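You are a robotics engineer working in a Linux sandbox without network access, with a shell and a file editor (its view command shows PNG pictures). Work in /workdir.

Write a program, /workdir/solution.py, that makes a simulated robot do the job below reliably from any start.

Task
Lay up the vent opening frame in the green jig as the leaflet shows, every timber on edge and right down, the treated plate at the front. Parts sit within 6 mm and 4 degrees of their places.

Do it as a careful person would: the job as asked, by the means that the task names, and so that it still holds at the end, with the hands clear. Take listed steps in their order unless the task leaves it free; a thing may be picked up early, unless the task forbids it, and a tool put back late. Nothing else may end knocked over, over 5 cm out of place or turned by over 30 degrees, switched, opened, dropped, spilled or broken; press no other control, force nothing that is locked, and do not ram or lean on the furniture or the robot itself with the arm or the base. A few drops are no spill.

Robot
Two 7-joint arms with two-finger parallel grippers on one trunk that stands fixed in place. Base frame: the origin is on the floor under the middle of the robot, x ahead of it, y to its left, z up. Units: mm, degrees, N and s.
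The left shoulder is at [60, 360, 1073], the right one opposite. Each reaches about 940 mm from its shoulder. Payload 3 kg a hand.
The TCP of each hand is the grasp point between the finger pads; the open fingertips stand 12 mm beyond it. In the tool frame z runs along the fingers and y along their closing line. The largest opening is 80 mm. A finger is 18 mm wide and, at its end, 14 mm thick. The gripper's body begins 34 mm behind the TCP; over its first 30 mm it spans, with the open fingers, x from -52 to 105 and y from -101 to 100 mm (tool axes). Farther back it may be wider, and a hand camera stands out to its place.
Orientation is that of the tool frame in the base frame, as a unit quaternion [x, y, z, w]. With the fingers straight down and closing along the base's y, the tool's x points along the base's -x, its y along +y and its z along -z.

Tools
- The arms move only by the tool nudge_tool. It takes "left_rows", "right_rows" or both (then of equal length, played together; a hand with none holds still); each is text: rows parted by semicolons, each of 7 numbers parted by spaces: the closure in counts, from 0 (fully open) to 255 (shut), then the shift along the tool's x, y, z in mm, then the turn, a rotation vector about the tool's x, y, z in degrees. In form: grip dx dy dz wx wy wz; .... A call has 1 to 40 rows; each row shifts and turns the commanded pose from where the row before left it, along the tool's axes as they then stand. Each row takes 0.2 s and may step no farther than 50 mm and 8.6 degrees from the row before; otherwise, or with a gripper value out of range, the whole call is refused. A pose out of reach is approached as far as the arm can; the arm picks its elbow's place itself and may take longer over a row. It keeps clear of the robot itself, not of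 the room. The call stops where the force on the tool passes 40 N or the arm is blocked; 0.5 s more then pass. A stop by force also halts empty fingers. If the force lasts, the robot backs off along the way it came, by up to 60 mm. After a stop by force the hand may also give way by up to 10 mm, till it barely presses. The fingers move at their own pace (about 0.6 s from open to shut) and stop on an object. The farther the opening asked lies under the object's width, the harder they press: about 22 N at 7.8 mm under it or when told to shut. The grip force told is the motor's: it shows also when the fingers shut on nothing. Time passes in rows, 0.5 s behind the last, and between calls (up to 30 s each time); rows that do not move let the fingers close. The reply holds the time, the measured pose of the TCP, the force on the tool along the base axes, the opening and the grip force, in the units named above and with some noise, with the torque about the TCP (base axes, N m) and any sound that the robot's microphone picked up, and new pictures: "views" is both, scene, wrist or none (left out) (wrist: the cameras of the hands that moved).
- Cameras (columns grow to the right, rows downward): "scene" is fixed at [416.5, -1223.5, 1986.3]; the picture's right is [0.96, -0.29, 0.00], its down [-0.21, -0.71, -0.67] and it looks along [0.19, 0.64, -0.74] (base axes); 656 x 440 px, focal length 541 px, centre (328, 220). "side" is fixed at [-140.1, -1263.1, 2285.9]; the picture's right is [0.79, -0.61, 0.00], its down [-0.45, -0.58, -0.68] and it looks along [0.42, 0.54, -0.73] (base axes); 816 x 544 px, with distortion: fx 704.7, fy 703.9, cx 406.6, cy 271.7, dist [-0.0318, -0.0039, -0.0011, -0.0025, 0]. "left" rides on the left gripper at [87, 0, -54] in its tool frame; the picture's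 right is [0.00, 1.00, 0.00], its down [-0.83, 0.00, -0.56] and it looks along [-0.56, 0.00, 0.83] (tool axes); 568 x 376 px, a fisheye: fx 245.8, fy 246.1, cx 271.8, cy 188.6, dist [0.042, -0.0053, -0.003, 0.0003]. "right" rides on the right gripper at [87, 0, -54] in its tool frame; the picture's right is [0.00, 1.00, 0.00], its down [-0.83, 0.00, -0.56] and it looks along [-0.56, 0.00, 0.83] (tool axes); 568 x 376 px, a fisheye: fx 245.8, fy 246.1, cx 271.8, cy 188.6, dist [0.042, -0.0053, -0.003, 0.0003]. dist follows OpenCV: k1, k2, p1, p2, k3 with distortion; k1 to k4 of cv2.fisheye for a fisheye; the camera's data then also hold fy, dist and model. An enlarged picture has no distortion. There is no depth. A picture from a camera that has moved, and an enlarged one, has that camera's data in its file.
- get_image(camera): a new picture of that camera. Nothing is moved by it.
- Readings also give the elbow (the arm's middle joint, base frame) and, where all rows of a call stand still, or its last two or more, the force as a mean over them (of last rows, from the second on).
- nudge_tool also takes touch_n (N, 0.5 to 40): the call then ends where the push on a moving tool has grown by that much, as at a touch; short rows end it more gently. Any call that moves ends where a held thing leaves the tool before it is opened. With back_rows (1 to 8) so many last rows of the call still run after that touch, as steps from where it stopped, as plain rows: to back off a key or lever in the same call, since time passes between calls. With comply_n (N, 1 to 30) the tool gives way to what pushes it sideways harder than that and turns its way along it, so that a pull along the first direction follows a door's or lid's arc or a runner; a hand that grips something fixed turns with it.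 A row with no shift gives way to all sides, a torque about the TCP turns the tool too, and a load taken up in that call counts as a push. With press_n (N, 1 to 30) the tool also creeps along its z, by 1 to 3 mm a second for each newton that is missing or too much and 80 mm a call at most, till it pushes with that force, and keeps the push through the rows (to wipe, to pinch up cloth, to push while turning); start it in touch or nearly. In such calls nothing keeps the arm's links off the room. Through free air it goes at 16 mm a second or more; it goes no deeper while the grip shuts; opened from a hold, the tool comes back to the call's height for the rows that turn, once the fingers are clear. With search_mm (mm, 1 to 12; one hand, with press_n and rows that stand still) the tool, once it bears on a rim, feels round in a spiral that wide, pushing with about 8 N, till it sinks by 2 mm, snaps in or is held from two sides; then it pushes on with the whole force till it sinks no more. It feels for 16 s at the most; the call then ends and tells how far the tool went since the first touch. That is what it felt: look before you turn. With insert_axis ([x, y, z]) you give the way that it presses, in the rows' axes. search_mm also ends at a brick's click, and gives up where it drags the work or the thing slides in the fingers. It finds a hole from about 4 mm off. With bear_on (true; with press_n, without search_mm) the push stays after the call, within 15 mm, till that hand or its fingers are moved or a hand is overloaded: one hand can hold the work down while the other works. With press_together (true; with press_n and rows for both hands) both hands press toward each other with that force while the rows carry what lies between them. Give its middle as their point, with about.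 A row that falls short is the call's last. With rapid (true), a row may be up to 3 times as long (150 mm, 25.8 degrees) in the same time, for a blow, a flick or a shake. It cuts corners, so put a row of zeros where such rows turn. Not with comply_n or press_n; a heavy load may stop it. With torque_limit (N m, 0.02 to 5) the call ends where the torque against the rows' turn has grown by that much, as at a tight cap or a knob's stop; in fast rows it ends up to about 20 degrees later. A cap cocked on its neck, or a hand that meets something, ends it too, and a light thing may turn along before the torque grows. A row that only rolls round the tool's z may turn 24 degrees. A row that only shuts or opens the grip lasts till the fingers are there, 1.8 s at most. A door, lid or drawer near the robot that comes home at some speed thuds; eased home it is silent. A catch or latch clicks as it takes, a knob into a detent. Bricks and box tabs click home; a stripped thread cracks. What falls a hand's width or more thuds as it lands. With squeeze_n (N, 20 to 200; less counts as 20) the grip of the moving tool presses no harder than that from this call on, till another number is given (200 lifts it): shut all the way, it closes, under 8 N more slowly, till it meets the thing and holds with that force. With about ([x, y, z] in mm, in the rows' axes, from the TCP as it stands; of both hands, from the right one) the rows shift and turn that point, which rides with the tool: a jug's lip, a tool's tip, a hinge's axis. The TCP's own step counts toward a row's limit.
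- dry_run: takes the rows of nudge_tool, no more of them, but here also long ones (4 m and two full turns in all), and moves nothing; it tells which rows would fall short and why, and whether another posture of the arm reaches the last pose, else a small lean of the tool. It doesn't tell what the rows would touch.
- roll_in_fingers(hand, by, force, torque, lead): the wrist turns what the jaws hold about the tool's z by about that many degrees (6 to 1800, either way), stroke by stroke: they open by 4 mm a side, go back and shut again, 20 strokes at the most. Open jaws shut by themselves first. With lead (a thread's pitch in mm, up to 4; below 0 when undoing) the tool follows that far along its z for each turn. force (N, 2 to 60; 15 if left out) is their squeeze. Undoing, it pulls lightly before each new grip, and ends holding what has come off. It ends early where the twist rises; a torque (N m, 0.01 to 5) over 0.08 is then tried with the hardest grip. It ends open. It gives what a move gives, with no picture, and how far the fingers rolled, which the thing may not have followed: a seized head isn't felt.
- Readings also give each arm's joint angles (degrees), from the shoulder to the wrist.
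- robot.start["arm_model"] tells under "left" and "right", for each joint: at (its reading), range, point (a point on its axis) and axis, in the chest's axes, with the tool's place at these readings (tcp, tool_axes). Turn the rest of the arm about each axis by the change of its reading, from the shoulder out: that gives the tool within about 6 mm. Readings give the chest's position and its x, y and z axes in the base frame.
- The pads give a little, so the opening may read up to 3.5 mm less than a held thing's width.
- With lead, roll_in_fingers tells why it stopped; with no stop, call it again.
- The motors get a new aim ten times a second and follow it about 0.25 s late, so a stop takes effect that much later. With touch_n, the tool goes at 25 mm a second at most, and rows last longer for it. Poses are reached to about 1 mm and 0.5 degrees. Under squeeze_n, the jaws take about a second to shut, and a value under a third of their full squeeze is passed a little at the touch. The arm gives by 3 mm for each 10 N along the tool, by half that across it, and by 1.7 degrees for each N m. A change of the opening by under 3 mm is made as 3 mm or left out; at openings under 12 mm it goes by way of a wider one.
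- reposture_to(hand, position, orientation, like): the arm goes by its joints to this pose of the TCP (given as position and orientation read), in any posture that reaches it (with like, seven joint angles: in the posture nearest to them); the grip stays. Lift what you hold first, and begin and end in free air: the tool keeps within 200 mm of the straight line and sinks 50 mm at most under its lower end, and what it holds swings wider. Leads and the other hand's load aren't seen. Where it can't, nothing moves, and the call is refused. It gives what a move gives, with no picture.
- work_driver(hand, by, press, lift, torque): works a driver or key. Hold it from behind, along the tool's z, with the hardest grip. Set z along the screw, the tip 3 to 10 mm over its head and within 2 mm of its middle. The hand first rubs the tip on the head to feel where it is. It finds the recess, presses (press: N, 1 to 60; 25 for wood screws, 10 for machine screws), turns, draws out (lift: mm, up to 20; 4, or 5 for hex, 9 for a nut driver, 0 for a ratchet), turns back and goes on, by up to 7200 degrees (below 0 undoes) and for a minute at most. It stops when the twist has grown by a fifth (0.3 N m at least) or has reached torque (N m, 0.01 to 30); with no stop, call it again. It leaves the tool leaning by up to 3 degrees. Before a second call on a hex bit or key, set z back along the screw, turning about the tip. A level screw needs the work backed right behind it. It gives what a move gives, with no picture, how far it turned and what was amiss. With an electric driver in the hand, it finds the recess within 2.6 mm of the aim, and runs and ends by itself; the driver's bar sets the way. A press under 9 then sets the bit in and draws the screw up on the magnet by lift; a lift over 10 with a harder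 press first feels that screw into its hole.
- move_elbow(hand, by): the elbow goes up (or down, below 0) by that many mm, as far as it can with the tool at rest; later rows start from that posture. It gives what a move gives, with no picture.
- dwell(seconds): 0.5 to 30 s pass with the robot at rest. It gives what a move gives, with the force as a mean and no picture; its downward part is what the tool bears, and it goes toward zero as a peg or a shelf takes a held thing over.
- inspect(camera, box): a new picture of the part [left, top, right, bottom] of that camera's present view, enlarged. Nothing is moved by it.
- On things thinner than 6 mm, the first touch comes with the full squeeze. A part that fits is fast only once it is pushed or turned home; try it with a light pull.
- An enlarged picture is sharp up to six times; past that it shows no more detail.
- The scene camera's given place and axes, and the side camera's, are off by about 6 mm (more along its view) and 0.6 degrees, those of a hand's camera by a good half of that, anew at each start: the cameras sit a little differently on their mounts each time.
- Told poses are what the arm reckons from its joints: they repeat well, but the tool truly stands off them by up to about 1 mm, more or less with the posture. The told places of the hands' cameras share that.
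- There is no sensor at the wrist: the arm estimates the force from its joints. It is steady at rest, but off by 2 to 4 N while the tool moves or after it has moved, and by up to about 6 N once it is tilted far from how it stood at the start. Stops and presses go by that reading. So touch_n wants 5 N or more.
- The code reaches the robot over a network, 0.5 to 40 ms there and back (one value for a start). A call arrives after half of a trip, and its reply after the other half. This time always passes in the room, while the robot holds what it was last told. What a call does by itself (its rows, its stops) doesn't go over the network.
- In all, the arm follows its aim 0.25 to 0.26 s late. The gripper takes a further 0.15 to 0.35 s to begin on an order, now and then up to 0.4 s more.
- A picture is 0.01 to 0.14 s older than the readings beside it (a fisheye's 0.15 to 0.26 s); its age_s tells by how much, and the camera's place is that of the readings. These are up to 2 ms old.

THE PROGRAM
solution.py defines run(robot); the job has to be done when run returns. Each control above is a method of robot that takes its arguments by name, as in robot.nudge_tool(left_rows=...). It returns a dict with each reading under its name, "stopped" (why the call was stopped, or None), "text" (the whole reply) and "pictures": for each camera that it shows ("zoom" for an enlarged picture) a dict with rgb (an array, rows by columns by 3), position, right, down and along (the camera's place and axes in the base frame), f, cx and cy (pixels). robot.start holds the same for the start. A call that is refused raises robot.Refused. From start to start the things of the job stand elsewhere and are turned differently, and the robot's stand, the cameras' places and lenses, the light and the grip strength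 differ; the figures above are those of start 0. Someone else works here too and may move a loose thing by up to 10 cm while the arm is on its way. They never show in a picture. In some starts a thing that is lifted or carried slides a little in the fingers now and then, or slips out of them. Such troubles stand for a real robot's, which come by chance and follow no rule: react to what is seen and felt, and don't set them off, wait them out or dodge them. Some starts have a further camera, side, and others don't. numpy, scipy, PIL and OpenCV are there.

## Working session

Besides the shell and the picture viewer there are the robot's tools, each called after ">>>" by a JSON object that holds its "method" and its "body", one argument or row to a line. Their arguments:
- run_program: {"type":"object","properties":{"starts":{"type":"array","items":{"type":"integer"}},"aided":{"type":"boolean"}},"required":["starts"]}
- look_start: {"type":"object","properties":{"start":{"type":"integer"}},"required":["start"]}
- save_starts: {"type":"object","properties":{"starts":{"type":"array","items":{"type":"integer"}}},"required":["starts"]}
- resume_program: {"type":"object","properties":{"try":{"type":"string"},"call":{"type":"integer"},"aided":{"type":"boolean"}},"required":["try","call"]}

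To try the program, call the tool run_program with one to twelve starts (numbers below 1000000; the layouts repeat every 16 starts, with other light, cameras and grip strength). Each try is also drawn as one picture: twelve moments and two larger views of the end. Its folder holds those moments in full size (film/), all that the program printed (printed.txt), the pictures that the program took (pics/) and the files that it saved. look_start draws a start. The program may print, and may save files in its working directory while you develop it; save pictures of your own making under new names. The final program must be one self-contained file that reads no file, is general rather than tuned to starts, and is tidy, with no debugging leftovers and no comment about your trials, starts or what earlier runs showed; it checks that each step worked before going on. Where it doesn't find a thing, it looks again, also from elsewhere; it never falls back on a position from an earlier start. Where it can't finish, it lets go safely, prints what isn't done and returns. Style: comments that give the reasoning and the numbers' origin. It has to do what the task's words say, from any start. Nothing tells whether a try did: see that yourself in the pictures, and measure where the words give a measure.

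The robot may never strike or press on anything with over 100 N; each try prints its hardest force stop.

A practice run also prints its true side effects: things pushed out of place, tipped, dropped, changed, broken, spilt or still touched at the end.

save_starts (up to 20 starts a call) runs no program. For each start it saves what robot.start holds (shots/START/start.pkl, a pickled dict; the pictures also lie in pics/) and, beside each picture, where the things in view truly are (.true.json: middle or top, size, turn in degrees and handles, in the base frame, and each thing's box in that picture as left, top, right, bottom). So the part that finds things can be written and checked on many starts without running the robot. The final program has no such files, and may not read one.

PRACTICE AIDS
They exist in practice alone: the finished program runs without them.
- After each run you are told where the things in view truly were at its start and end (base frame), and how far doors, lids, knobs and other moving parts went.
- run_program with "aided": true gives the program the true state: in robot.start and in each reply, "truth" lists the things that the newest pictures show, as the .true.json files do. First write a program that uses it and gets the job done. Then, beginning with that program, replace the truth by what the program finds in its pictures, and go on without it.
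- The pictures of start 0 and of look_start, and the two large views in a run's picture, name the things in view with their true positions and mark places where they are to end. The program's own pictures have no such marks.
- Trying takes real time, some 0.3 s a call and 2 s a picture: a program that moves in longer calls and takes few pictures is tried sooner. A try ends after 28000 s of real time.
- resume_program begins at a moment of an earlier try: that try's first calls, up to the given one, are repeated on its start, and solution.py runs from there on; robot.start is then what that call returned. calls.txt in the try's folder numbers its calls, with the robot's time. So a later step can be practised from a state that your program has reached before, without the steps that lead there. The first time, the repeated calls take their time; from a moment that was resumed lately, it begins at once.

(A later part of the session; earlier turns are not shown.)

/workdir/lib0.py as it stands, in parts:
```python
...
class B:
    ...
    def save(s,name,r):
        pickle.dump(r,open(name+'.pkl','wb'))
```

```bash
cd /workdir; cat src/e_arm.py src/b_boxes.py; cat tmp/kin.py tmp/kin.sh
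```

```text
# ---------------------------------------------------------------- the arms

class Mishap(Exception):
    """Things aren't as they were thought to be around this place: look there again."""

    def __init__(self, why, place):
        super().__init__(why)
        self.place = np.array(place, float)


class Stuck(Exception):
    """There is no way to go on."""


@functools.lru_cache(None)
def hand_parts(opening):
    """The hand in the tool's frame; its underside was measured by touch."""
    tips = [Box(Pose((0, side * (opening / 2 + 7), -11)), (9.5, 7, 11 + TIP)) for side in (-1, 1)]
    backs = [Box(Pose((0, side * (opening / 2 + 13), -12), turn(X, side * 12)), (10.5, 7, 23))
             for side in (-1, 1)]
    return tips + backs + [Box.spanning(-22, 22, -101, 101, -70, -34),      # body
                           Box.spanning(-52, 0, -101, 101, -70, -42),       # its cable socket
                           Box.spanning(72, 106, -35, 35, -70, -45),        # camera
                           Box.spanning(-60, 120, -105, 105, -150, -70),
                           Box.spanning(-110, 110, -110, 110, -270, -150)]  # wrist


def hand_boxes(tool, opening):
    return [box.at(tool @ box.pose) for box in hand_parts(opening)]


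def hand_room(tools, opening, solids):
    """For each pose of the tool, how far each part of the hand stays from the solids."""
    p, R, half = stacked(hand_parts(opening))
    places, axes = np.array([tool.p for tool in tools]), np.array([tool.R for tool in tools])
    parts = ((p @ axes.transpose(0, 2, 1) + places[:, None]).reshape(-1, 3),
             (axes[:, None] @ R).reshape(-1, 3, 3), np.tile(half, (len(tools), 1)))
    return clearance(parts, stacked(solids)).min(1).reshape(len(tools), -1)


class Arm:
    """One arm. Its poses are in the jig's frame, as this arm's own camera has found it."""

    def __init__(self, robot, name):
        self.robot, self.name = robot, name
        self.side = 1 if name == "left" else -1
        self.frame = Pose()
        self.error, self.cast = np.zeros(6), np.zeros(3)    # of its camera's mount and colours
        self.read(robot.start)
        self.aim = self.told    # the commanded pose, which the rows move on from
        self.opening = 80.0
        self.held = None        # the timber in the fingers, in the tool's frame

    def read(self, reply):
        axes = Rotation.from_quat(reply[self.name + "_orientation"]).as_matrix()
        self.told = Pose(reply[self.name + "_position"], axes)
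        self.width = reply[self.name + "_gripper_width"]
        self.force = np.array(reply[self.name + "_wrist_force"])
        self.joints = np.array(reply[self.name + "_joint angles"])

    @property
    def pose(self):
        return self.frame.inv() @ self.told

    @property
    def shoulder(self):
        return self.frame.local(SHOULDER[self.name])

    def twist(self, R):
        """The hand's turn about the vertical, counted the way in which the wrist has room."""
        M = R @ DOWN
        angle = np.degrees(np.arctan2(M[1, 0] - M[0, 1], M[0, 0] + M[1, 1]))
        return (135 - self.side * angle) % 360 - 135

    def reaches(self, pose):
        """Whether the arm gets there; the pose may hold several places."""
        way = pose.p - WRIST_BACK * pose.R[:, 2] - self.shoulder
        x, y, z = (way @ pose.R).T
        aside = np.hypot(x, y) - WRIST_SIDE
        stretch = np.hypot(z, aside)
        if stretch.max() > WRIST_REACH or stretch.min() < WRIST_NEAR:
            return False
        # With the elbow up, the hand can't bend back much beyond the line of the forearm.
        cosine = (stretch ** 2 + FOREARM ** 2 - UPPER_ARM ** 2) / (2 * stretch * FOREARM)
        if np.degrees(np.arctan2(aside, z) - np.arccos(cosine)).min() < 12:
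            return False
        last = -self.side * np.degrees(np.arctan2(way[..., 1], way[..., 0])) - self.twist(pose.R)
        return LAST_JOINT[0] < last.min() and last.max() < LAST_JOINT[1]

    def between(self, one, other, part):
        """The pose part of the way from one to the other, never through the wrist's dead end."""
        swing = self.side * (self.twist(one.R) - self.twist(other.R))
        rest = turn_of(one.R.T @ turn(Z, -swing) @ other.R)
        R = turn(Z, part * swing) @ one.R @ turn(rest, part)
        return Pose(one.p + part * (other.p - one.p), R)

    def rows(self, poses, step, spin):
        """Rows through the poses, of step mm and spin degrees at most, easing in and out."""
        path = [self.aim] + [self.frame @ pose for pose in poses]
        marks = np.cumsum([0] + [
            max(np.linalg.norm(b.p - a.p) / step, 1e-3,
                2 * np.linalg.norm(turn_of(a.R.T @ self.between(a, b, 0.5).R)) / spin)
            for a, b in zip(path, path[1:])])
        count = int(np.ceil(marks[-1])) + 2 * (marks[-1] > 0.3)
        speeds = np.minimum(np.minimum(np.arange(count), np.arange(count)[::-1]) + 1, 3)
        rows, last = [], path[0]
        for mark in np.cumsum(speeds) / speeds.sum() * marks[-1]:
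            k = min(np.searchsorted(marks, mark), len(poses))
            part = (mark - marks[k - 1]) / (marks[k] - marks[k - 1])
            pose = self.between(path[k - 1], path[k], part)
            change, last = last.inv() @ pose, pose
            rows.append([*change.p, *turn_of(change.R)])
        return rows

    def words(self, rows):
        closure = round(255 * (1 - self.opening / 80))
        text = "; ".join(f"{closure} " + " ".join(f"{v:.4f}" for v in row) for row in rows)
        return {self.name + "_rows": text}

    def play(self, rows, **options):
        """Runs the rows and tells whether they were stopped."""
        for i in range(0, len(rows), 40):
            reply = self.robot.nudge_tool(**self.words(rows[i:i + 40]), **options)
            self.read(reply)
            for row in rows[i:i + 40]:
                self.aim = self.aim.nudged(row)
            off = self.aim.inv() @ self.told
            twisted = np.linalg.norm(turn_of(off.R))
            # A stop, or a row out of reach, ends the call and leaves the aim about at the tool.
            stopped = reply["stopped"] or "out of reach" in reply["text"]
            if stopped or "press_n" in options or np.linalg.norm(off.p) > 8 or twisted > 4:
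                self.aim = Pose(self.told.p, self.told.R if twisted > 1 else self.aim.R)
            gone = "left the tool" in (reply["stopped"] or "")
            if self.held and (gone or self.width < self.held.extent(Y) - 6):
                place, self.held = (self.pose @ self.held.pose).p, None
                raise Mishap("a timber slipped from the fingers", place)
            if stopped:
                return True
        return False

    def move(self, *poses, step=40.0, spin=7.5):
        """Goes through free air."""
        if self.play(self.rows(poses, step, spin)):
            raise Mishap("the arm was held up", self.pose.p)
        # A pose is met within 0.5 mm, so what stays over several moves is a slip of the aim.
        off = self.aim.inv() @ self.told
        self.aim = self.aim.nudged([*(0.5 * off.p), *(0.25 * turn_of(off.R))])

    def feel(self, *poses, force, step=5.0, spin=2.0):
        """Goes slowly and tells whether a push of this force has stopped it."""
        return self.play(self.rows(poses, step, spin), touch_n=force)

    def grip(self, opening):
        """Sets the fingers, and waits out their 0.75 s of delay and 0.6 s of travel."""
        if opening != self.opening:
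            self.opening = opening
            self.play([np.zeros(6)] * 6)

    def drawn_in(self, pose):
        """The pose, moved toward the shoulder as far as it takes to come within reach."""
        inward = unit((self.shoulder - pose.p) * (1, 1, 0))
        nearer = (pose.shifted(pull * inward) for pull in range(0, 400, 10))
        return next(filter(self.reaches, nearer), pose)

    def travel(self, pose, height):
        """Takes the empty hand to the pose, by way of this height."""
        here = self.pose
        if np.linalg.norm((here.p - pose.p)[:2]) < 15 and abs(turn_of(here.R.T @ pose.R)).max() < 5:
            return self.move(pose)
        # A hand that leans far hangs lower than its fingers.
        height += max(p.p[2] - TIP - box.heights()[0]
                      for p in (here, pose) for box in hand_boxes(p, 80))
        up, over = (p.shifted(Z * max(height - p.p[2], 0)) for p in (here, pose))
        if here.p[2] < height:
            self.move(self.drawn_in(up))
        way = (self.between(up, over, part) for part in np.linspace(0.1, 1, 10))
        self.move(*map(self.drawn_in, way))
        if pose.p[2] < height:
            self.move(pose)

    def wound_up(self):
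        """Near the shoulder, joints 1 and 3 line up and may wind against each other."""
        return abs(self.joints[[0, 2, 4]]).max() > 95

    def unwind(self):
        """Goes to the parking place by the joints, into a posture with room to all sides."""
        self.read(self.robot.reposture_to(hand=self.name, position=list(PARKING[self.name]),
                                          orientation=[0, 1, 0, 0], like=POSTURE))
        self.aim = self.told

    def picture(self, box=WIDE, frame=None):
        # Pictures are up to 0.26 s old, so the arm must have stood for that long.
        self.play([np.zeros(6)] * 2)
        reply = self.robot.inspect(camera=self.name, box=box)
        view = View(reply["pictures"]["zoom"], self.told.p, self.width,
                    frame or self.frame, self.error)
        view.cast = self.cast
        return view

    def look(self, eye, points, height, weights=None):
        """A view of the points from the eye, or from as near to it as the arm reaches."""
        options, here = [], self.twist(self.pose.R)
        inward = unit((self.shoulder - eye) * (1, 1, 0))
        for pull, twist, lean in itertools.product(
                range(0, 400, 20), range(-30, 181, 30), range(-30, 31, 15)):
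            R = turn(Z, -self.side * twist) @ DOWN @ turn(Y, lean)
            pose = Pose(eye + pull * inward - R @ MOUNT.p, R)
            if self.reaches(pose):
                u, v, w = (pose @ MOUNT).local(points).T
                # The wide picture, less its lower part, where the fingers are.
                shown = (abs(u) < 0.97 * w) & (v > -1.25 * w) & (v < 0.35 * w)
                cost = pull + 0.2 * (abs(twist - here) + abs(lean))
                options.append((cost - 400 * np.average(shown, weights=weights), pose))
        if not options:
            raise Stuck(f"the {self.name} hand can't look at {np.round(eye)}")
        self.travel(min(options, key=lambda option: option[0])[1], height)
        return self.picture()

    def scan(self, eyes, points, height):
        """A view from each eye, turned toward those points that have been seen least so far."""
        views, seen = [], np.zeros(len(points))
        for eye in eyes:
            views.append(self.look(np.array(eye, float), points, height, 0.3 ** seen))
            seen += views[-1].shows(points)
        return views

    def take(self, timber):
        """Shuts the fingers on the timber. They centre it and square it up."""
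        seat = self.pose.inv() @ timber.pose
        across = abs(seat.R[1]).argmax()
        self.grip(0.0)
        # The pads may give by 3.5 mm; an opening over the timber's width means a skewed grip.
        if not -4 < self.width - 2 * timber.half[across] < 1.5:
            raise Mishap("the fingers didn't find the timber's sides", timber.pose.p)
        normal = seat.R[:, across] * np.sign(seat.R[1, across])
        square = turn(unit(np.cross(normal, Y)), np.degrees(np.arccos(min(normal[1], 1.0))))
        self.held = timber.at(Pose(square @ seat.p * (1, 0, 1), square @ seat.R))

    def check_hold(self, pushed=False):
        """Looks how the held timber sits in the fingers; tells by how many degrees it swung."""
        if self.held.kind == "cripple":
            return 0.0          # too short to swing, and for its edges to tell
        now, score = in_fingers(self.held, self.picture(CLOSE, self.told), pushed)
        swing = turn_of(now.pose.R @ self.held.pose.R.T)[1]
        # A true fit scores 0.3 and more, and errs by up to 1.5 mm and 1 degree.
        if score < 0.25 or (abs(swing) < 1.2 and np.linalg.norm(now.pose.p - self.held.pose.p) < 2):
            return 0.0
        self.held = now
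        return swing

    def holding(self, pose):
        """The tool's pose that puts the held timber at this pose."""
        return pose @ self.held.pose.inv()

    def carried(self):
        return self.held.at(self.pose @ self.held.pose)

    def let_go(self, opening):
        timber, self.held = self.carried(), None
        self.grip(opening)
        return timber


# ---------------------------------------------------------------- boxes

CORNERS = lattice((-1, 1), (-1, 1), (-1, 1))


class Box:
    """A cuboid. A timber's x runs along its length, y through it and z up its height."""

    def __init__(self, pose, half, kind=None):
        self.pose, self.half, self.kind = pose, np.array(half, float), kind

    @staticmethod
    def spanning(x0, x1, y0, y1, z0, z1):
        low, high = np.array([x0, y0, z0], float), np.array([x1, y1, z1], float)
        return Box(Pose((low + high) / 2), abs(high - low) / 2)

    @staticmethod
    def timber(kind, pose=Pose()):
        return Box(pose, (LENGTH[kind] / 2, THICK / 2, HIGH / 2), kind)

    def at(self, pose):
        return Box(pose, self.half, self.kind)

    def shifted(self, by):
        return self.at(self.pose.shifted(by))

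    def corners(self):
        return self.pose.apply(CORNERS * self.half)

    def heights(self):
        z = self.corners()[:, 2]
        return z.min(), z.max()

    def extent(self, way):
        """Its size along a direction."""
        return 2 * abs(way @ self.pose.R) @ self.half

    def level(self):
        """Whether one of its faces lies level, within half a degree."""
        return abs(self.pose.R[2]).max() > np.cos(np.radians(0.5))

    def tilt(self):
        return np.degrees(np.arccos(min(1.0, abs(self.pose.R[2, 2]))))


def stacked(boxes):
    return (np.array([b.pose.p for b in boxes]), np.array([b.pose.R for b in boxes]),
            np.array([b.half for b in boxes]))


def clearance(these, those):
    """For two stacks of boxes, the gap between each pair; below 0 they overlap.

    It is the widest gap along any of the 15 axes that can separate two cuboids. For pairs
    that are well apart along x, y or z, that distance will do.
    """
    (pa, Ra, ha), (pb, Rb, hb) = these, those
    wide_a, wide_b = (abs(Ra) @ ha[..., None])[..., 0], (abs(Rb) @ hb[..., None])[..., 0]
    gap = (abs(pb - pa[:, None]) - wide_a[:, None] - wide_b).max(-1)
    i, j = np.nonzero(gap < 35)
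    a, b = Ra[i].transpose(0, 2, 1), Rb[j].transpose(0, 2, 1)
    axes = unit(np.concatenate([a, b, np.cross(a[:, :, None], b[:, None]).reshape(-1, 9, 3)], 1))
    apart = (abs(axes @ (pb[j] - pa[i])[..., None])
             - abs(axes @ Ra[i]) @ ha[i, :, None] - abs(axes @ Rb[j]) @ hb[j, :, None])
    proper = (axes ** 2).sum(-1) > 0.99     # parallel edges give no axis
    gap[i, j] = np.where(proper, apart[..., 0], -np.inf).max(-1, initial=-np.inf)
    return gap


def gaps(these, those):
    return clearance(stacked(these), stacked(those))


def distances(points, boxes):
    """How far each point is from the nearest of the boxes."""
    p, R, half = stacked(boxes)
    return (abs((points - p[:, None]) @ R) - half[:, None]).max(-1).min(0)


def hidden(points, eye, boxes, margin=1.5, skip=0.02):
    """Which points have one of the boxes between them and the eye.

    The first part of the way is skipped, so that a box that merely touches doesn't hide.
    """
    if not boxes:
        return np.zeros(points.shape[:-1], bool)
    p, R, half = stacked(boxes)
    start = (points[None] - p[:, None]) @ R
    ray = (eye - points) @ R + 1e-9
    near, far = (-half[:, None] - margin - start) / ray, (half[:, None] + margin - start) / ray
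    enter, leave = np.minimum(near, far).max(-1), np.maximum(near, far).min(-1)
    return (np.maximum(enter, skip) < np.minimum(leave, 1.0)).any(0)


JIG = [Box.spanning(*part, 0, RIM) for part in JIG_PARTS]
BASE = Box.spanning(-BOARD[0], BOARD[0], -BOARD[1], BOARD[1], BENCH, 0)
TABLE = Box.spanning(-2000, 2000, -2000, 2000, BENCH - 200, BENCH)
FIXED = JIG + [BASE, TABLE]
# planner only: a fallen timber late in the job.  kin.py KIND from to
import sys; A=sys.argv[1:]; sys.argv=sys.argv[:1]
from t1 import *
base=raw_state('055_start310',9999)
def case(kind,k):
    rng=np.random.default_rng(k); job=base; job.made=[]
    n={'cripple':rng.integers(8,11),'jack stud':rng.integers(6,8),'sill':11,'header':rng.integers(4,6)}[kind]
    T=[s.box.at(s.box.pose) for s in SLOTS[:n]]
    homes={'sill':[(-20,-590)],'cripple':[(-95,-325),(-215,-335),(140,335)],'jack stud':[(-120,600),(140,590)],'header':[(0,490),(30,-490)]}
    rest=[s.kind for s in SLOTS[n+1:]]
    for kd in rest:
        x,y=homes[kd].pop(rng.integers(len(homes[kd]))); T.append(Box.timber(kd,Pose((x+rng.uniform(-20,20),y+rng.uniform(-10,10),26.5),turn(Z,rng.uniform(-10,10)))))
    while True:
        side=rng.choice([-1,1]); how=rng.choice(['flat','end'],p=[0.8,0.2]) if kind=='cripple' else 'flat'
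        R=turn(Z,rng.uniform(0,360))@(turn(X,90) if how=='flat' else turn(Y,90))
        t=Box.timber(kind,Pose((rng.uniform(-200,220),side*rng.uniform(300,480 if kind=='cripple' else 620),0),R)); t.pose=t.pose.shifted(Z*(BENCH-t.heights()[0]))
        if gaps([t],T+JIG+[BASE,job.leaflet]).min()>1: break
    job.timbers=T+[t]; log=[f'{k} n{n} {how} {t.pose.p[:2].round()} h{(t.pose@face_up(t)[0]).heading()%180:.0f}']; t0=time.time()
    for i in range(22):
        if any(s.holds(t) for s in SLOTS): return 'OK ',log,time.time()-t0
        for x in job.timbers: x.pose=upright(x)
        for job.patience in (50,95,200):
            mv,slot=job.next_move()
            if mv: break
        else: return 'BAD',log,time.time()-t0
        job.made.append((mv.timber.at(mv.timber.pose),mv.contact(),mv.end()))
        if mv.timber is t or not(slot or getattr(mv,'slot',None)): log.append(describe(mv,slot)+('!' if job.patience>50 else ''))
        if slot: mv.timber.pose=slot.box.pose
        elif isinstance(mv,Stroke):
            e=mv.sweep[-1]; mv.timber.pose=e.pose.shifted(Z*(BENCH-e.heights()[0]))
        else: mv.timber.pose=mv.slot.box.pose.shifted(-mv.short*mv.slot.home) if mv.slot else mv.goal
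    return 'BAD',log,time.time()-t0
if __name__=='__main__':
    for k in range(int(A[1]),int(A[2]),int(A[3]) if len(A)>3 else 1):
        r,log,t=case(A[0],k); print(r,f'{t:.0f}s',' | '.join(log),flush=True)
# kin.sh name KIND n
export OMP_NUM_THREADS=1
python kin.py "$2" 0 $3 2 > k_$1.0 2>&1 & python kin.py "$2" 1 $3 2 > k_$1.1 2>&1; wait
cat k_$1.0 k_$1.1 | sort -k3 -n > k_$1.txt; rm k_$1.0 k_$1.1
awk '{n[$1]++; t+=$2} END{print "ok",n["OK"],"bad",n["BAD"],"time",t}' k_$1.txt
```

```bash
cd /workdir; ls runs/060_start427 runs/060_start427/film | head -50; cat runs/060_start427/printed.txt | cut -c1-200; tail -30 runs/060_start427/calls.txt | cut -c1-200; cat tmp/t1.py | head -120; cat tmp/res.py; grep -n "find_leaflet" -A28 src/d_timbers.py | head -80
```

```text
runs/060_start427:
calls.txt
film
film.png
pics
printed.txt
solution.py

runs/060_start427/film:
00_0s.png
01_41s.png
02_79s.png
03_107s.png
04_157s.png
05_229s.png
06_327s.png
07_455s.png
08_630s.png
09_745s.png
10_881s.png
11_1009s.png
Looking again, as a timber slipped from the fingers
Looking again, as a timber isn't where it was
Looking again, as a timber slipped from the fingers
Stopped, as no cripple can be got to its place
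Not in place: cripple, sill
519 959.4 s nudge_tool
520 960.3 s nudge_tool
521 960.3 s inspect
522 961.4 s nudge_tool
523 963.9 s nudge_tool
524 966.0 s nudge_tool
525 967.8 s nudge_tool
526 969.9 s nudge_tool
527 971.4 s nudge_tool
528 973.1 s nudge_tool
529 975.3 s nudge_tool
530 976.2 s nudge_tool
531 976.2 s inspect
532 983.0 s nudge_tool
533 983.9 s nudge_tool
534 983.9 s inspect
535 985.3 s nudge_tool
536 986.4 s nudge_tool
537 987.3 s nudge_tool
538 987.3 s inspect
539 988.5 s nudge_tool
540 990.4 s nudge_tool
541 991.3 s nudge_tool
542 991.3 s inspect
543 995.7 s nudge_tool
544 996.6 s nudge_tool
545 996.6 s inspect
546 1004.7 s nudge_tool
547 1008.4 s nudge_tool
548 1009.1 s nudge_tool
from m_real import *
def raw_state(run,n):
    W,job,L=state(run,n)
    st=[s for s in pickle.load(open(f'/workdir/runs/{run}/dbg.pkl','rb'))['states'] if s['n']<=n][-1]
    job.timbers=[Box.timber(k,Pose(p,R)) for k,p,R in st['timbers']]
    for t in job.timbers: t.pose=upright(t)
    return job
for run in sys.argv[1:]:
    job=raw_state(run,9999); job.patience=200
    c=[t for t in job.loose() if t.kind=='cripple'][0]; S=job.solids(c); slots=job.open_slots()[:1]; keep=[s.shaft for s in job.open_slots()]
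    print(run,c.pose.p.round(),c.tilt(),c.pose.R.round(2).tolist())
    for arm in job.arms: print(' ',arm.name,'as lying',[(round(g.cost),g.opening) for g in grasps(arm,c,S)[:3]],'steep',[(round(g.cost),g.opening) for g in grasps(arm,c,S,(-45,45))[:3]], 'alone',len(grasps(arm,c,FIXED,(-45,45))))
    print('  tipping',job.tipping(c,S) is not None)
    n=[0,0]
    def useful(spot):
        r=job.tipping(spot,S); n[0]+=1; print('    spot',spot.pose.p.round(),round(spot.pose.heading()),r is not None,[len(grasps(a,spot,S,(-45,45))) for a in job.arms]) if n[0]<8 else 0; return r
    m=job.put_aside(c,S,keep,job.nearest(slots[0].box.pose.p),useful); print('  aside',m and m.goal.p.round(),n)
    print('  shifts',[(w.round(1).tolist(),int(t),job.best_stroke(drags,c,w,t,S) is not None) for w,t in shifts(c,S)])


def restore(robot,path,n):
    """Job as it was at the last saved state before call n."""
    S=_pk.load(open(path,'rb'))['states']; st=[s for s in S if s['n']<=n][-1]
    job=Job(robot); job.timbers=[Box.timber(k,Pose(p,R)) for k,p,R in st['timbers']]
    for a in job.arms:
        p,R,e,ap,aR,o=st['arms'][a.name]; a.frame=Pose(p,R); a.error=e; a.opening=o
        if st['n']==n: a.aim=Pose(ap,aR)
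        if a.name in st['parked']: job.parked.add(a)
    job.leaflet=Box(Pose(*st['leaflet'][:2]),st['leaflet'][2]); job.area=st['area']
    return job
```

```bash
cd /workdir; grep -n "def find_leaflet" -A32 src/*.py | cut -d- -f3- | head -60; ls runs/060_start427/pics | tail -20; cat tmp/m_real.py | head -80
```

```text
src/c_view.py:246:def find_leaflet(views):
    """A box round the leaflet, an A3 sheet that leans back by 30 degrees behind the jig.

    Its outline is where paper, which has much blue in it, meets wood, which has little.
    """
    half, lean = np.array([210.0, 148.0]), Pose(R=turn(Y, 30)) @ Pose((0, 0, 148))
    rim = [(u, -1) for u in np.linspace(-0.95, 0.95, 12)]
    rim += [(u, v) for u in (-1, 1) for v in np.linspace(-0.9, 0.9, 8)]
    best = np.array([320.0, 50.0, 0.0])
    for steps, band in (((20, 25, 5), 20), ((4, 5, 1), 8)):
        inner, outer = (lean.apply(np.insert(rim * (half + b), 0, 0, 1)) for b in (-band, band))
        places = best + np.array(list(itertools.product(range(-7, 8), repeat=3))) * steps
        turned = Rotation.from_euler("z", -places[:, 2], degrees=True).as_matrix()
        feet = np.insert(places[:, None, :2], 2, BENCH, 2)
        within, around, score = inner @ turned + feet, outer @ turned + feet, 0.0
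        for view in views:
            paper, wood = (view.hues(points) for points in (within, around))
            step = np.clip(paper[..., 2] - wood[..., 2], -0.3, 0.3)
            white = np.ptp(paper, axis=-1) < 0.25
            shown = view.shows(within) & view.shows(around)
            score = score + (np.minimum(step, 0.3 * white) * shown).sum(1)
        best = places[score.argmax()]
    sheet = Pose((*best[:2], BENCH), turn(Z, best[2])) @ lean
    return Box(sheet @ Pose((30, 0, 0)), (38, *(half + 10)))
542_zoom.json
542_zoom.png
562_zoom.json
562_zoom.png
565_zoom.json
565_zoom.png
570_zoom.json
570_zoom.png
574_zoom.json
574_zoom.png
584_zoom.json
584_zoom.png
588_zoom.json
588_zoom.png
592_zoom.json
592_zoom.png
596_zoom.json
596_zoom.png
599_zoom.json
599_zoom.png
# a state of a real run, continued in the mock:  m_real.py RUN CALL [moves] [film]
from mock import *
from m_rec import describe
import traceback
def state(run,n,seed=0):
    S=pickle.load(open(f'/workdir/runs/{run}/dbg.pkl','rb'))['states']; st=[s for s in S if s['n']<=n][-1]
    L=Box(Pose(*st['leaflet'][:2]),st['leaflet'][2]); W=World(unpack(st['timbers']),L,np.random.default_rng(seed)); job=attach(W); job.area=np.array([st['area'][0],np.maximum(st['area'][1],(214,0))])
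    return W,job,L
if __name__=='__main__':
    W,job,L=state(sys.argv[1],int(sys.argv[2])); film=[]; nm=job.next_move
    def next_move():
        t0=time.time(); mv=nm()
        if mv[0]:
            print(describe(*mv),f'pat {job.patience} {time.time()-t0:.0f}s',flush=True)
            film.append(picture(W.truth(),L,mv[0].timber.pose.p[:2]*(0.5,1),span=750,size=400,label=describe(*mv),extra=hand_boxes(mv[0].contact(),0 if isinstance(mv[0],Stroke) else 50)[:2]))
        return mv
    job.next_move=next_move
    for i in range(int(sys.argv[3]) if len(sys.argv)>3 else 6):
        if not job.open_slots(): break
        try: job.advance()
        except Mishap as e: print('!',e); job.withdraw(); job.find_missing(e.place)
        except Stuck as e: print('STUCK',e); break
    print(sum(correct(W)),W.events); tiles(film[:12],cols=min(4,len(film)))
```

View /workdir/runs/060_start427/film/11_1009s.png

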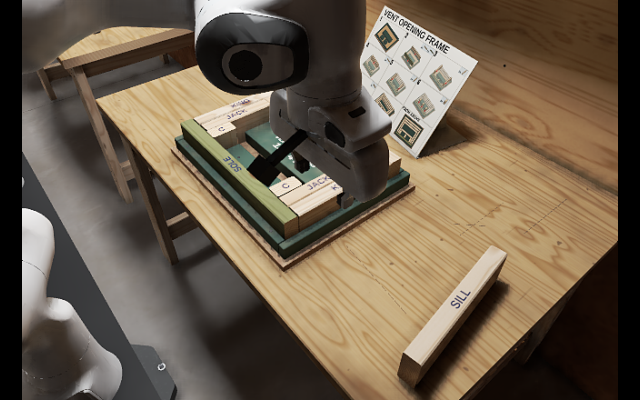

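```bash
cd /workdir; ls runs/060_start427/pics | grep png | tail -32 | tr '\n' ' '; python - <<'E'
from PIL import Image
import glob
fs=sorted(glob.glob('runs/060_start427/pics/*zoom.png'))[-12:]
ims=[Image.open(f).convert('RGB') for f in fs]
print([i.size for i in ims])
W,H=480,360
out=Image.new('RGB',(4*W,3*H))
for k,i in enumerate(ims): out.paste(i.resize((W,H)),((k%4)*W,(k//4)*H))
out.save('pics/a.png')
E
```

```text
421_zoom.png 428_zoom.png 431_zoom.png 440_zoom.png 443_zoom.png 450_zoom.png 453_zoom.png 457_zoom.png 462_zoom.png 466_zoom.png 473_zoom.png 477_zoom.png 483_zoom.png 486_zoom.png 491_zoom.png 497_zoom.png 500_zoom.png 503_zoom.png 507_zoom.png 528_zoom.png 531_zoom.png 538_zoom.png 542_zoom.png 562_zoom.png 565_zoom.png 570_zoom.png 574_zoom.png 584_zoom.png 588_zoom.png 592_zoom.png 596_zoom.png 599_zoom.png [(568, 568), (568, 568), (568, 568), (568, 568), (568, 568), (568, 568), (568, 568), (568, 568), (568, 568), (568, 568), (568, 568), (568, 568)]
```

View /workdir/pics/a.png

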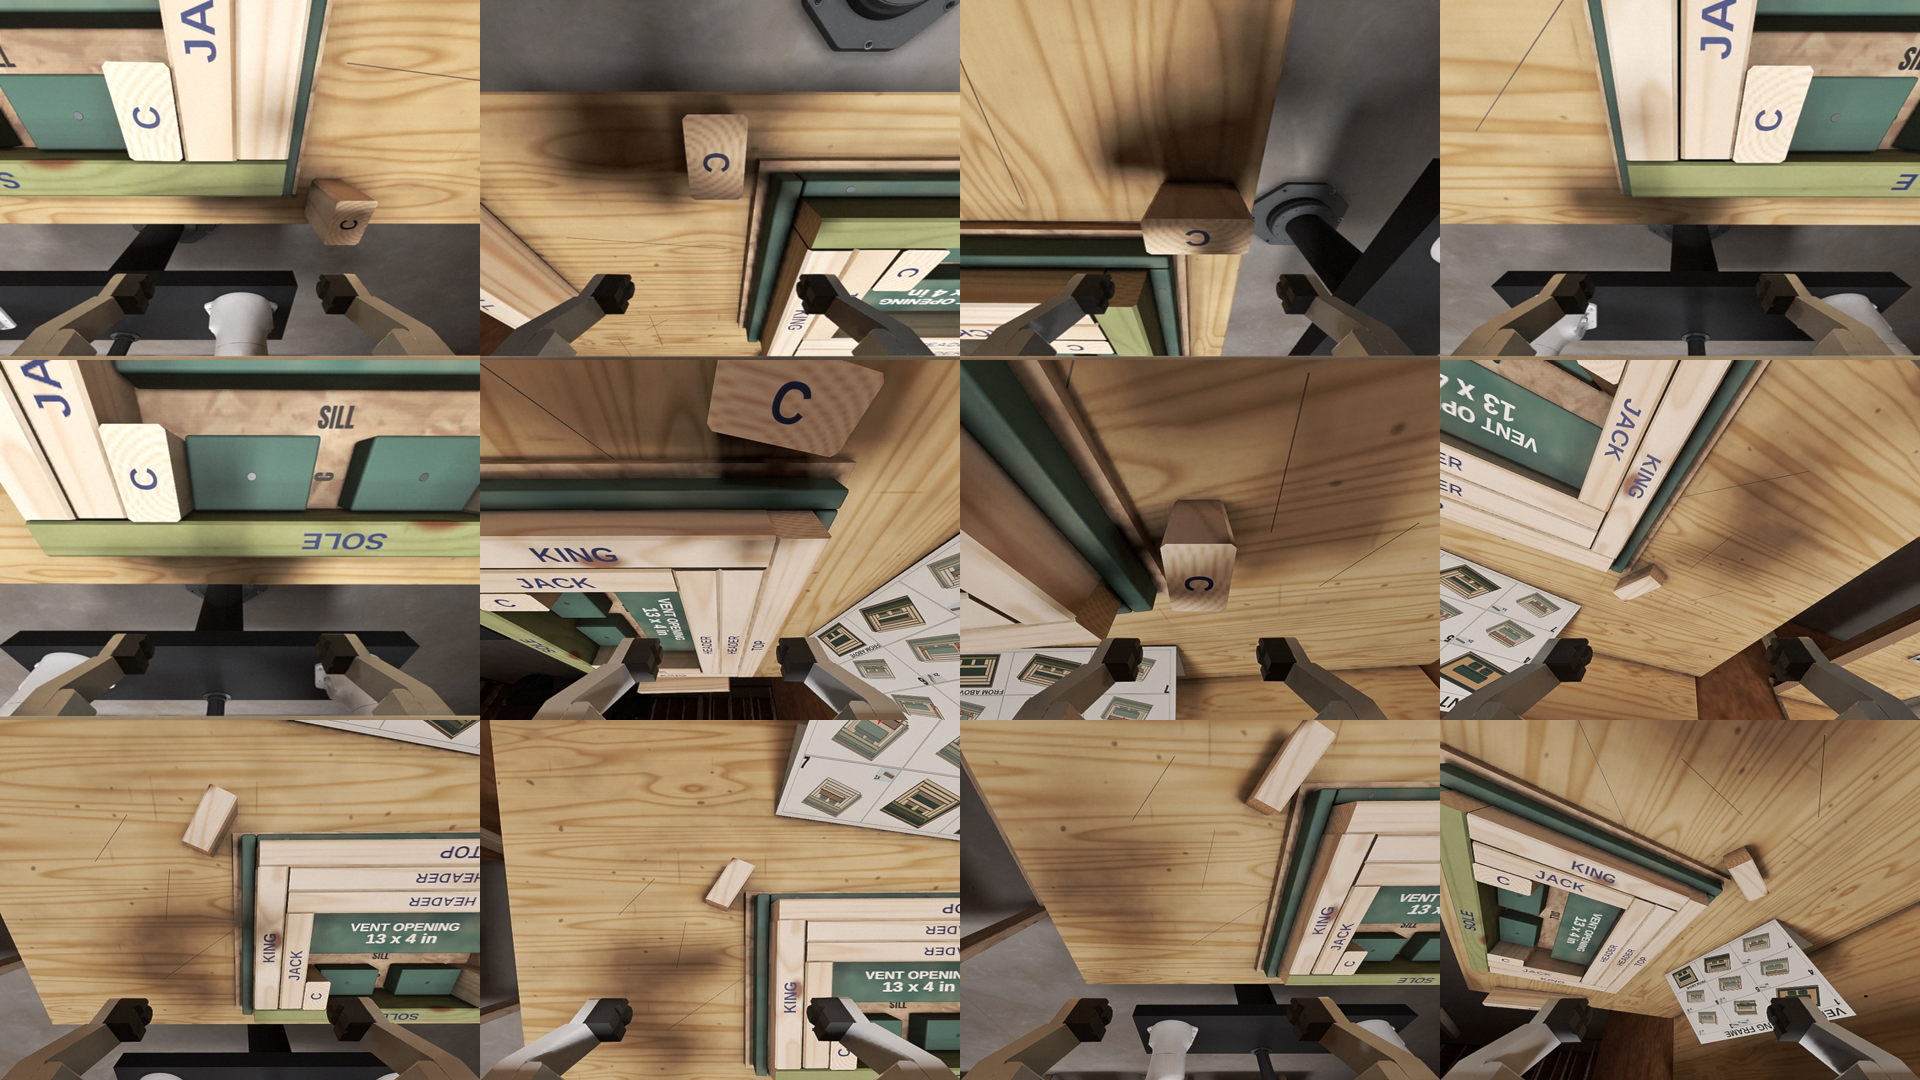

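```bash
cd /workdir; cat tmp/m_base.py | head -60; sed -n 1,200p tmp/mock.py
```

```text
# whole job in the mock without slips; keeps the state before every move
from mock import *
out={}
for s in map(int,sys.argv[1:]):
    t0=time.time(); T,L=layout(s); W=World(T,L,np.random.default_rng(s)); job=attach(W)
    m=np.array([t.pose.p[:2] for t in job.timbers]); job.area=np.array([m.min(0)+(20,0),np.maximum(m.max(0),(214,0))]); S=[]
    for i in range(30):
        if not job.open_slots(): break
        S.append(pack(W.truth()))
        try: job.advance()
        except Mishap as e: print('  mishap',e,e.place); job.withdraw(); job.find_missing(e.place)
        except Stuck as e: print('  stuck',e); break
    print(s,sum(correct(W)),len(S),f'{W.clock:.0f}s sim {time.time()-t0:.0f}s real peak {W.peak:.0f}',W.events,W.leaf,flush=True)
    pickle.dump(S,open(f'/workdir/tmp/states{s}.pkl','wb'))
# development mock: MuJoCo bench with floating hands; perception replaced by noisy truth
import sys,os; sys.path.insert(0,'/workdir'); sys.path.insert(0,os.environ.get('LIBDIR','/workdir'))
import mujoco,json,glob,pickle,time,cv2,numpy as np,lib
from lib import *
from data import KIND
from scipy.spatial.transform import Rotation as Rot
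np.set_printoptions(suppress=True,linewidth=200,precision=0)
J0=np.array([711,-150,818.])
LF={0:(231,265,279,-159),1:(227,291,373,-105),2:(231,222,354,-163),3:(250,294,329,-119),8:(313,178,262,-240),15:(379,215,344,-201),4:(208,316,327,-87),5:(405,186,286,-217),6:(293,321,262,-98),7:(370,184,314,-233),9:(333,300,239,-109),10:(282,163,286,-257),11:(374,225,304,-189),12:(252,240,316,-175),13:(390,251,312,-162),14:(253,377,234,-43)}
def layout(s):
    T={}
    for f in glob.glob(f'/workdir/shots/{s}/pics/*.true.json'):
        for x in json.load(open(f))['things']:
            if x['name'] in KIND: T[str(x['centre'])]=x
    tim=[Box.timber(KIND[x['name']],Pose([x['centre'][0]-711,x['centre'][1]+150,26.5],turn(Z,x['yaw']))) for _,x in sorted(T.items())]
    bl,br=np.array(LF[s],float).reshape(2,2); d=bl-br
    return tim,Box(Pose((*(bl+br)/2,BENCH),turn(Z,np.degrees(np.arctan2(-d[0],d[1]))))@Pose(R=turn(Y,30))@Pose((30,0,148)),(38,220,158))
def quat(R): return np.roll(Rot.from_matrix(R).as_quat(),1)
def mat(q): return Rot.from_quat(np.roll(q,-1)).as_matrix()
def f(v): return ' '.join(f'{x:.6f}' for x in np.ravel(v))
def geom(b,extra=''): return f'<geom type="box" size="{f(b.half/1e3)}" pos="{f(b.pose.p/1e3)}" quat="{f(quat(b.pose.R))}" {extra}/>'
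def verts(kind):
    h=Box.timber(kind).half; g=2 if kind=='cripple' else 0
    return [c*(h-CHAMFER*np.eye(3)[a])/1e3 for c in CORNERS for a in range(3) if a!=g]
class Refused(Exception): pass
class World:
    Refused=Refused
    def __init__(s,timbers,leaflet,rng):
        s.rng=rng; s.kinds=[t.kind for t in timbers]; s.leaflet=leaflet
        mu=rng.uniform(.38,.5); hands=''
        for h in('left','right'):
            P=hand_parts(0.0); body=''.join(geom(Box(b.pose,b.half-1),'contype="2" conaffinity="1" mass="0" friction="0.6"') for b in P[4:])
            fing=''
            for k,sd in enumerate((-1,1)):
                fing+=f'''<body gravcomp="1"><joint name="{h}f{k}" type="slide" axis="0 {sd} 0" damping="350" range="0 0.04" armature="0.5"/>{geom(Box(P[k].pose,(9,7,11+TIP)),f'name="{h}p{k}" contype="2" conaffinity="1" priority="1" friction="1.0" mass="0.05"')}{geom(Box(P[2+k].pose.shifted((0,0,-1.5)),(9,6,22)),'contype="2" conaffinity="1" mass="0.02" friction="0.5"')}</body>'''
            hands+=f'''<body name="{h}" gravcomp="1"><inertial pos="0 0 0" mass="3" diaginertia="0.03 0.03 0.03"/>'''+''.join(f'<joint name="{h}{i}" type="slide" axis="{f(np.eye(3)[i])}" stiffness="{k}" damping="{1.6*np.sqrt(3*k)}"/>' for i,k in enumerate((4500,4500,2800)))+f'<joint name="{h}3" type="ball" stiffness="45" damping="2"/>{body}{fing}</body>'
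        xml=f'''<mujoco><option timestep="0.002" cone="elliptic" impratio="8" integrator="implicitfast"/><compiler angle="radian"/>
<default><geom solref="0.006 1" solimp="0.95 0.99 0.001" friction="{mu}"/></default>
<asset>{''.join(f'<mesh name="{k}" vertex="{f(verts(k))}"/>' for k in LENGTH)}</asset><worldbody>
{geom(Box.spanning(-286,560,-720,800,-60,BENCH))}{geom(BASE)}{''.join(map(geom,JIG))}{geom(Box(leaflet.pose@Pose((-20,0,0)),(10,210,148)),'name="leaflet"')}<geom type="plane" size="5 5 1" pos="0 0 -0.818"/>
{''.join(f'<body name="t{i}"><freejoint/><geom type="mesh" mesh="{t.kind}" mass="{LENGTH[t.kind]*WEIGHT/9.81}"/></body>' for i,t in enumerate(timbers))}{hands}</worldbody>
<equality>{''.join(f'<joint joint1="{h}f0" joint2="{h}f1" solref="0.005 1"/>' for h in('left','right'))}</equality>
<actuator>{''.join(f'<position joint="{h}f{k}" kp="6000" forcerange="-30 30"/>' for h in('left','right') for k in(0,1))}</actuator></mujoco>'''
        s.m=m=mujoco.MjModel.from_xml_string(xml); s.d=d=mujoco.MjData(m); s.n=len(timbers)
        for i,t in enumerate(timbers): s.put(i,t.pose)
        s.q={h:m.joint(h+'0').qposadr[0] for h in('left','right')}; s.v={h:m.joint(h+'0').dofadr[0] for h in('left','right')}
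        s.cmd={}; s.clock=0; s.calls=0; s.hold=None; s.slip_at=None; s.slips=0; s.slip_chance=0; s.peak=0; s.leaf=0; s.lg=m.geom('leaflet').id; s.events=[]; s.limp=0
        for k,h in enumerate(('left','right')):
            s.jump(h,Pose(PARKING[h]-J0,DOWN)); d.qpos[s.q[h]+7:s.q[h]+9]=0.04; d.ctrl[2*k:2*k+2]=0.04
        mujoco.mj_step(m,d,100); s.start=s.reply(None)
    def put(s,i,p): s.d.qpos[7*i:7*i+7]=[*p.p/1e3,*quat(p.R)]; s.d.qvel[6*i:6*i+6]=0
    def truth(s): return [Box.timber(k,Pose(s.d.qpos[7*i:7*i+3]*1e3,mat(s.d.qpos[7*i+3:7*i+7]))) for i,k in enumerate(s.kinds)]
    def tool(s,h): q=s.d.qpos[s.q[h]:]; return Pose(q[:3]*1e3,mat(q[3:7]))
    def width(s,h): return s.d.qpos[s.q[h]+7:s.q[h]+9].sum()*1e3
    def aim(s,h,p): s.cmd[h]=p; s.m.qpos_spring[s.q[h]:s.q[h]+7]=[*p.p/1e3,*quat(p.R)]
    def jump(s,h,p): s.aim(h,p); q=s.q[h]; s.d.qpos[q:q+7]=s.m.qpos_spring[q:q+7]; s.d.qvel[s.v[h]:s.v[h]+6]=0
    def force(s,h):
        q,v=s.q[h],s.v[h]; return np.array([4500,4500,2800])*(s.d.qpos[q:q+3]-s.m.qpos_spring[q:q+3])+s.m.dof_damping[v:v+3]*s.d.qvel[v:v+3]
    def reply(s,stop,text=''):
        r=dict(stopped=stop,text=text,clock=s.clock)
        for h in s.q:
            t=s.tool(h); r.update({h+'_position':t.p+J0,h+'_orientation':Rot.from_matrix(t.R).as_quat(),h+'_gripper_width':s.width(h),h+'_wrist_force':s.force(h),h+'_joint angles':np.zeros(7)})
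        return r
    def reposture_to(s,hand,position,orientation,like): s.jump(hand,Pose(np.array(position)-J0,DOWN)); return s.reply(None)
    def reach(s,h,p):
        x,y,z=(p.p+J0-WRIST_BACK*p.R[:,2]-SHOULDER[h])@p.R
        return np.hypot(z,np.hypot(x,y)-WRIST_SIDE)<720
    def tick(s,h):
        mujoco.mj_step(s.m,s.d,10); s.clock+=0.02
        if s.d.ncon and (s.d.contact.geom==s.lg).any(): s.leaf+=1
        if s.limp and s.clock>s.limp: s.limp=0; s.pads(h,1.0)
        if s.hold is not None:
            i,seat,z0=s.hold; z=s.d.qpos[7*i+2]*1e3
            if s.slip_at is None and z>z0+15:
                s.slip_at=s.clock+s.rng.uniform(*s.window) if s.rng.random()<s.slip_chance else np.inf
            if s.slip_at is not None and s.clock>s.slip_at:
                s.slip_at=np.inf; s.slips+=1; s.limp=s.clock+0.5; s.pads(h,1e-4); s.on_slip()
            if np.linalg.norm(s.tool(h).local(s.d.qpos[7*i:7*i+3]*1e3)-seat)>30: s.hold=None; return True
    window=(0.2,9)
    def on_slip(s): pass
    def pads(s,h,mu):
        for k in(0,1): s.m.geom(f'{h}p{k}').friction[0]=mu
    def calm(s,h,a,b):
        if s.hold is not None or abs(s.d.qvel[:6*s.n]).max()>0.02: return False
        return hand_room([a,b],80.0,s.truth()+FIXED+[s.leaflet]).min()>28
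    def nudge_tool(s,left_rows=None,right_rows=None,touch_n=None,press_n=None):
        h='left' if left_rows else 'right'; k=0 if left_rows else 2; s.calls+=1
        rows=np.array([r.split() for r in (left_rows or right_rows).split(';')],float)
        if len(rows)>40 or np.linalg.norm(rows[:,1:4],axis=1).max()>50 or np.linalg.norm(rows[:,4:],axis=1).max()>8.6: raise Refused(str(abs(rows).max(0)))
        f0=s.force(h); stop=None; text=''
        for row in [*rows,None]:
            a=s.cmd[h]; step=np.zeros(6) if row is None else row[1:]; b=a.nudged(step)
            if row is not None:
                want=0.04*(1-row[0]/255)
                if want>0.001: s.hold=None
                s.d.ctrl[k:k+2]=want if want>0.001 else -0.002
                if not s.reach(h,b) and step.any(): text='out of reach'; b=a; step=step*0
            if not press_n and s.calm(h,a,b):
                s.jump(h,b); s.clock+=0.2; s.d.qpos[s.q[h]+7:s.q[h]+9]=max(s.d.ctrl[k],0)
                if text: break
                continue
            n=25 if row is None else max(10,int(np.linalg.norm(step[:3])/0.5) if touch_n else 0)
            way=unit(b.p-a.p)
            for j in range(n):
                p=s.cmd[h].nudged(step/n) if press_n else a.nudged(step*(j+1)/n)
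                if press_n: p=p.shifted(p.R[:,2]*np.clip(2*(press_n+s.force(h)@p.R[:,2]),-20,16)*0.02)
                s.aim(h,p)
                if s.tick(h): stop='the held thing left the tool'; break
                F=s.force(h); s.peak=max(s.peak,np.linalg.norm(F))
                if np.linalg.norm(F)>40: stop='force'; s.events.append('force stop'); break
                if touch_n and row is not None and -(F-f0)@way>touch_n: stop='touch'; break
            if stop or text: break
        if stop:
            t=s.tool(h); s.aim(h,Pose(t.p,s.cmd[h].R))
            for j in range(25): s.tick(h)
        if s.hold is None and s.d.ctrl[k]<0 and s.width(h)>30 and not s.limp:
            t=s.tool(h); T=s.truth(); i=int(np.argmin([distances(t.p[None],[b])[0] for b in T])); s.hold=(i,t.local(T[i].pose.p),T[i].pose.p[2]); s.slip_at=None
        return s.reply(stop,text)
    def rest(s):
        for _ in range(100):
            if abs(s.d.qvel[:6*s.n]).max()<0.02: break
            mujoco.mj_step(s.m,s.d,20)
FLIPS=[np.eye(3),turn(X,180),turn(Y,180),turn(Z,180)]
class Eye:
    def __init__(s,arm): s.camera=arm.pose@MOUNT
    def shows(s,p,b=()): return np.ones(len(p),bool)
def attach(W):
    rng=W.rng
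    def seen(t,level=None):
        p=t.pose.shifted(rng.normal(size=3)*(0.4,0.4,0.3))
        t=t.at(Pose(p.p,turn(rng.normal(size=3),0.1)@p.R))
        if abs(t.pose.R[2]).max()>np.cos(np.radians(1.2)):
            z=t.pose.p[2]; t=levelled(t,FIXED)[0]; t.pose.p[2]=z
        return t
    def near(timber):
        c=[t for t in W.truth() if t.kind==timber.kind and same_place(t,timber,14)]
        if not c: return None
        t=c[0]; return t.at(max((t.pose@Pose(R=F) for F in FLIPS),key=lambda p:np.trace(p.R.T@timber.pose.R)))
    def refine(timber,*a,**k):
        t=near(timber); return (seen(t),0.8) if t else (timber,0.0)
    def search(kinds,views,region,known,fallen,hunches=()):
        W.rest(); return [seen(t) for t in W.truth() if t.pose.p[2]>-50 and not any(k.kind==t.kind and same_place(k,t,14) for k in known)]
    def in_fingers(held,view,pushed):
        if W.hold is None: return held,0
        t=W.truth()[W.hold[0]]; tool=view.camera@MOUNT.inv()
        return held.at(max((tool.inv()@t.pose@Pose(R=F) for F in FLIPS),key=lambda p:np.trace(p.R.T@held.pose.R))),0.5
    def picture(arm,*a):
        arm.play([np.zeros(6)]*2); return Eye(arm)
    lib.backing=lambda *a:0.5
    lib.refine,lib.search,lib.in_fingers,Arm.picture=refine,search,in_fingers,picture
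    job=Job(W)
    for a in job.arms: a.frame=Pose(J0); job.parked.add(a)
    job.timbers=[seen(t) for t in W.truth()]; job.leaflet=W.leaflet
    return job
COL={'sole plate':(90,170,110),'top plate':(150,200,230),'king stud':(120,160,240),'header':(200,170,120),'jack stud':(200,130,200),'cripple':(80,220,240),'sill':(180,180,255)}
def picture(T,leaflet=None,mid=(0,0),span=800,size=400,extra=(),label=''):
    eye=np.array([mid[0]-420,mid[1]-150,1000.]); f=unit(np.array([*mid,20])-eye); r=unit(np.cross(f,Z)); R=np.array([r,np.cross(f,r),f]).T
    u,v=np.meshgrid(np.arange(size)-size/2,np.arange(int(size*.8))-size*.4); rays=np.stack([u,v,0*u+size*1100/span],-1)@R.T
    im=np.zeros(u.shape+(3,)); depth=np.full(u.shape,np.inf)
    things=[(Box.spanning(-286,560,-720,800,-60,BENCH),(110,120,130)),(BASE,(140,150,160))]+[(b,(70,100,30)) for b in JIG]+[(t,COL[t.kind]) for t in T]+[(b,(60,60,255)) for b in extra]+([(leaflet,(255,255,255))] if leaflet else [])
    for b,c in things:
        o=b.pose.local(eye); d=rays@b.pose.R+1e-9; a1,a2=(-b.half-o)/d,(b.half-o)/d; lo=np.minimum(a1,a2); t=lo.max(-1); ok=(t<np.maximum(a1,a2).min(-1))&(t<depth)&(t>0)
        ax=lo.argmax(-1); P=abs(o+d*t[...,None]); edge=((b.half-P)<1.6).sum(-1)>1
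        im[ok]=(np.array(c)*((0.55+0.45*abs(b.pose.R[2])[ax])*np.where(edge,.45,1))[...,None])[ok]; depth[ok]=t[ok]
    im=im.astype(np.uint8); cv2.putText(im,label,(4,16),0,0.5,(255,255,255),1); return im
def tiles(ims,name='a',cols=4):
    ims=list(ims)
    while len(ims)%cols: ims.append(ims[0]*0)
    cv2.imwrite(f'/workdir/pics/{name}.png',np.vstack([np.hstack(ims[i:i+cols]) for i in range(0,len(ims),cols)]))
def correct(W):
    T=W.truth()
    return [any(t.kind==sl.kind and np.linalg.norm(t.pose.p-sl.box.pose.p)<6 and abs(np.diag(sl.box.pose.R.T@t.pose.R)).min()>np.cos(np.radians(4)) for t in T) for sl in SLOTS]
def pack(T): return [(t.kind,t.pose.p,t.pose.R) for t in T]
def unpack(L): return [Box.timber(k,Pose(p,R)) for k,p,R in L]
```

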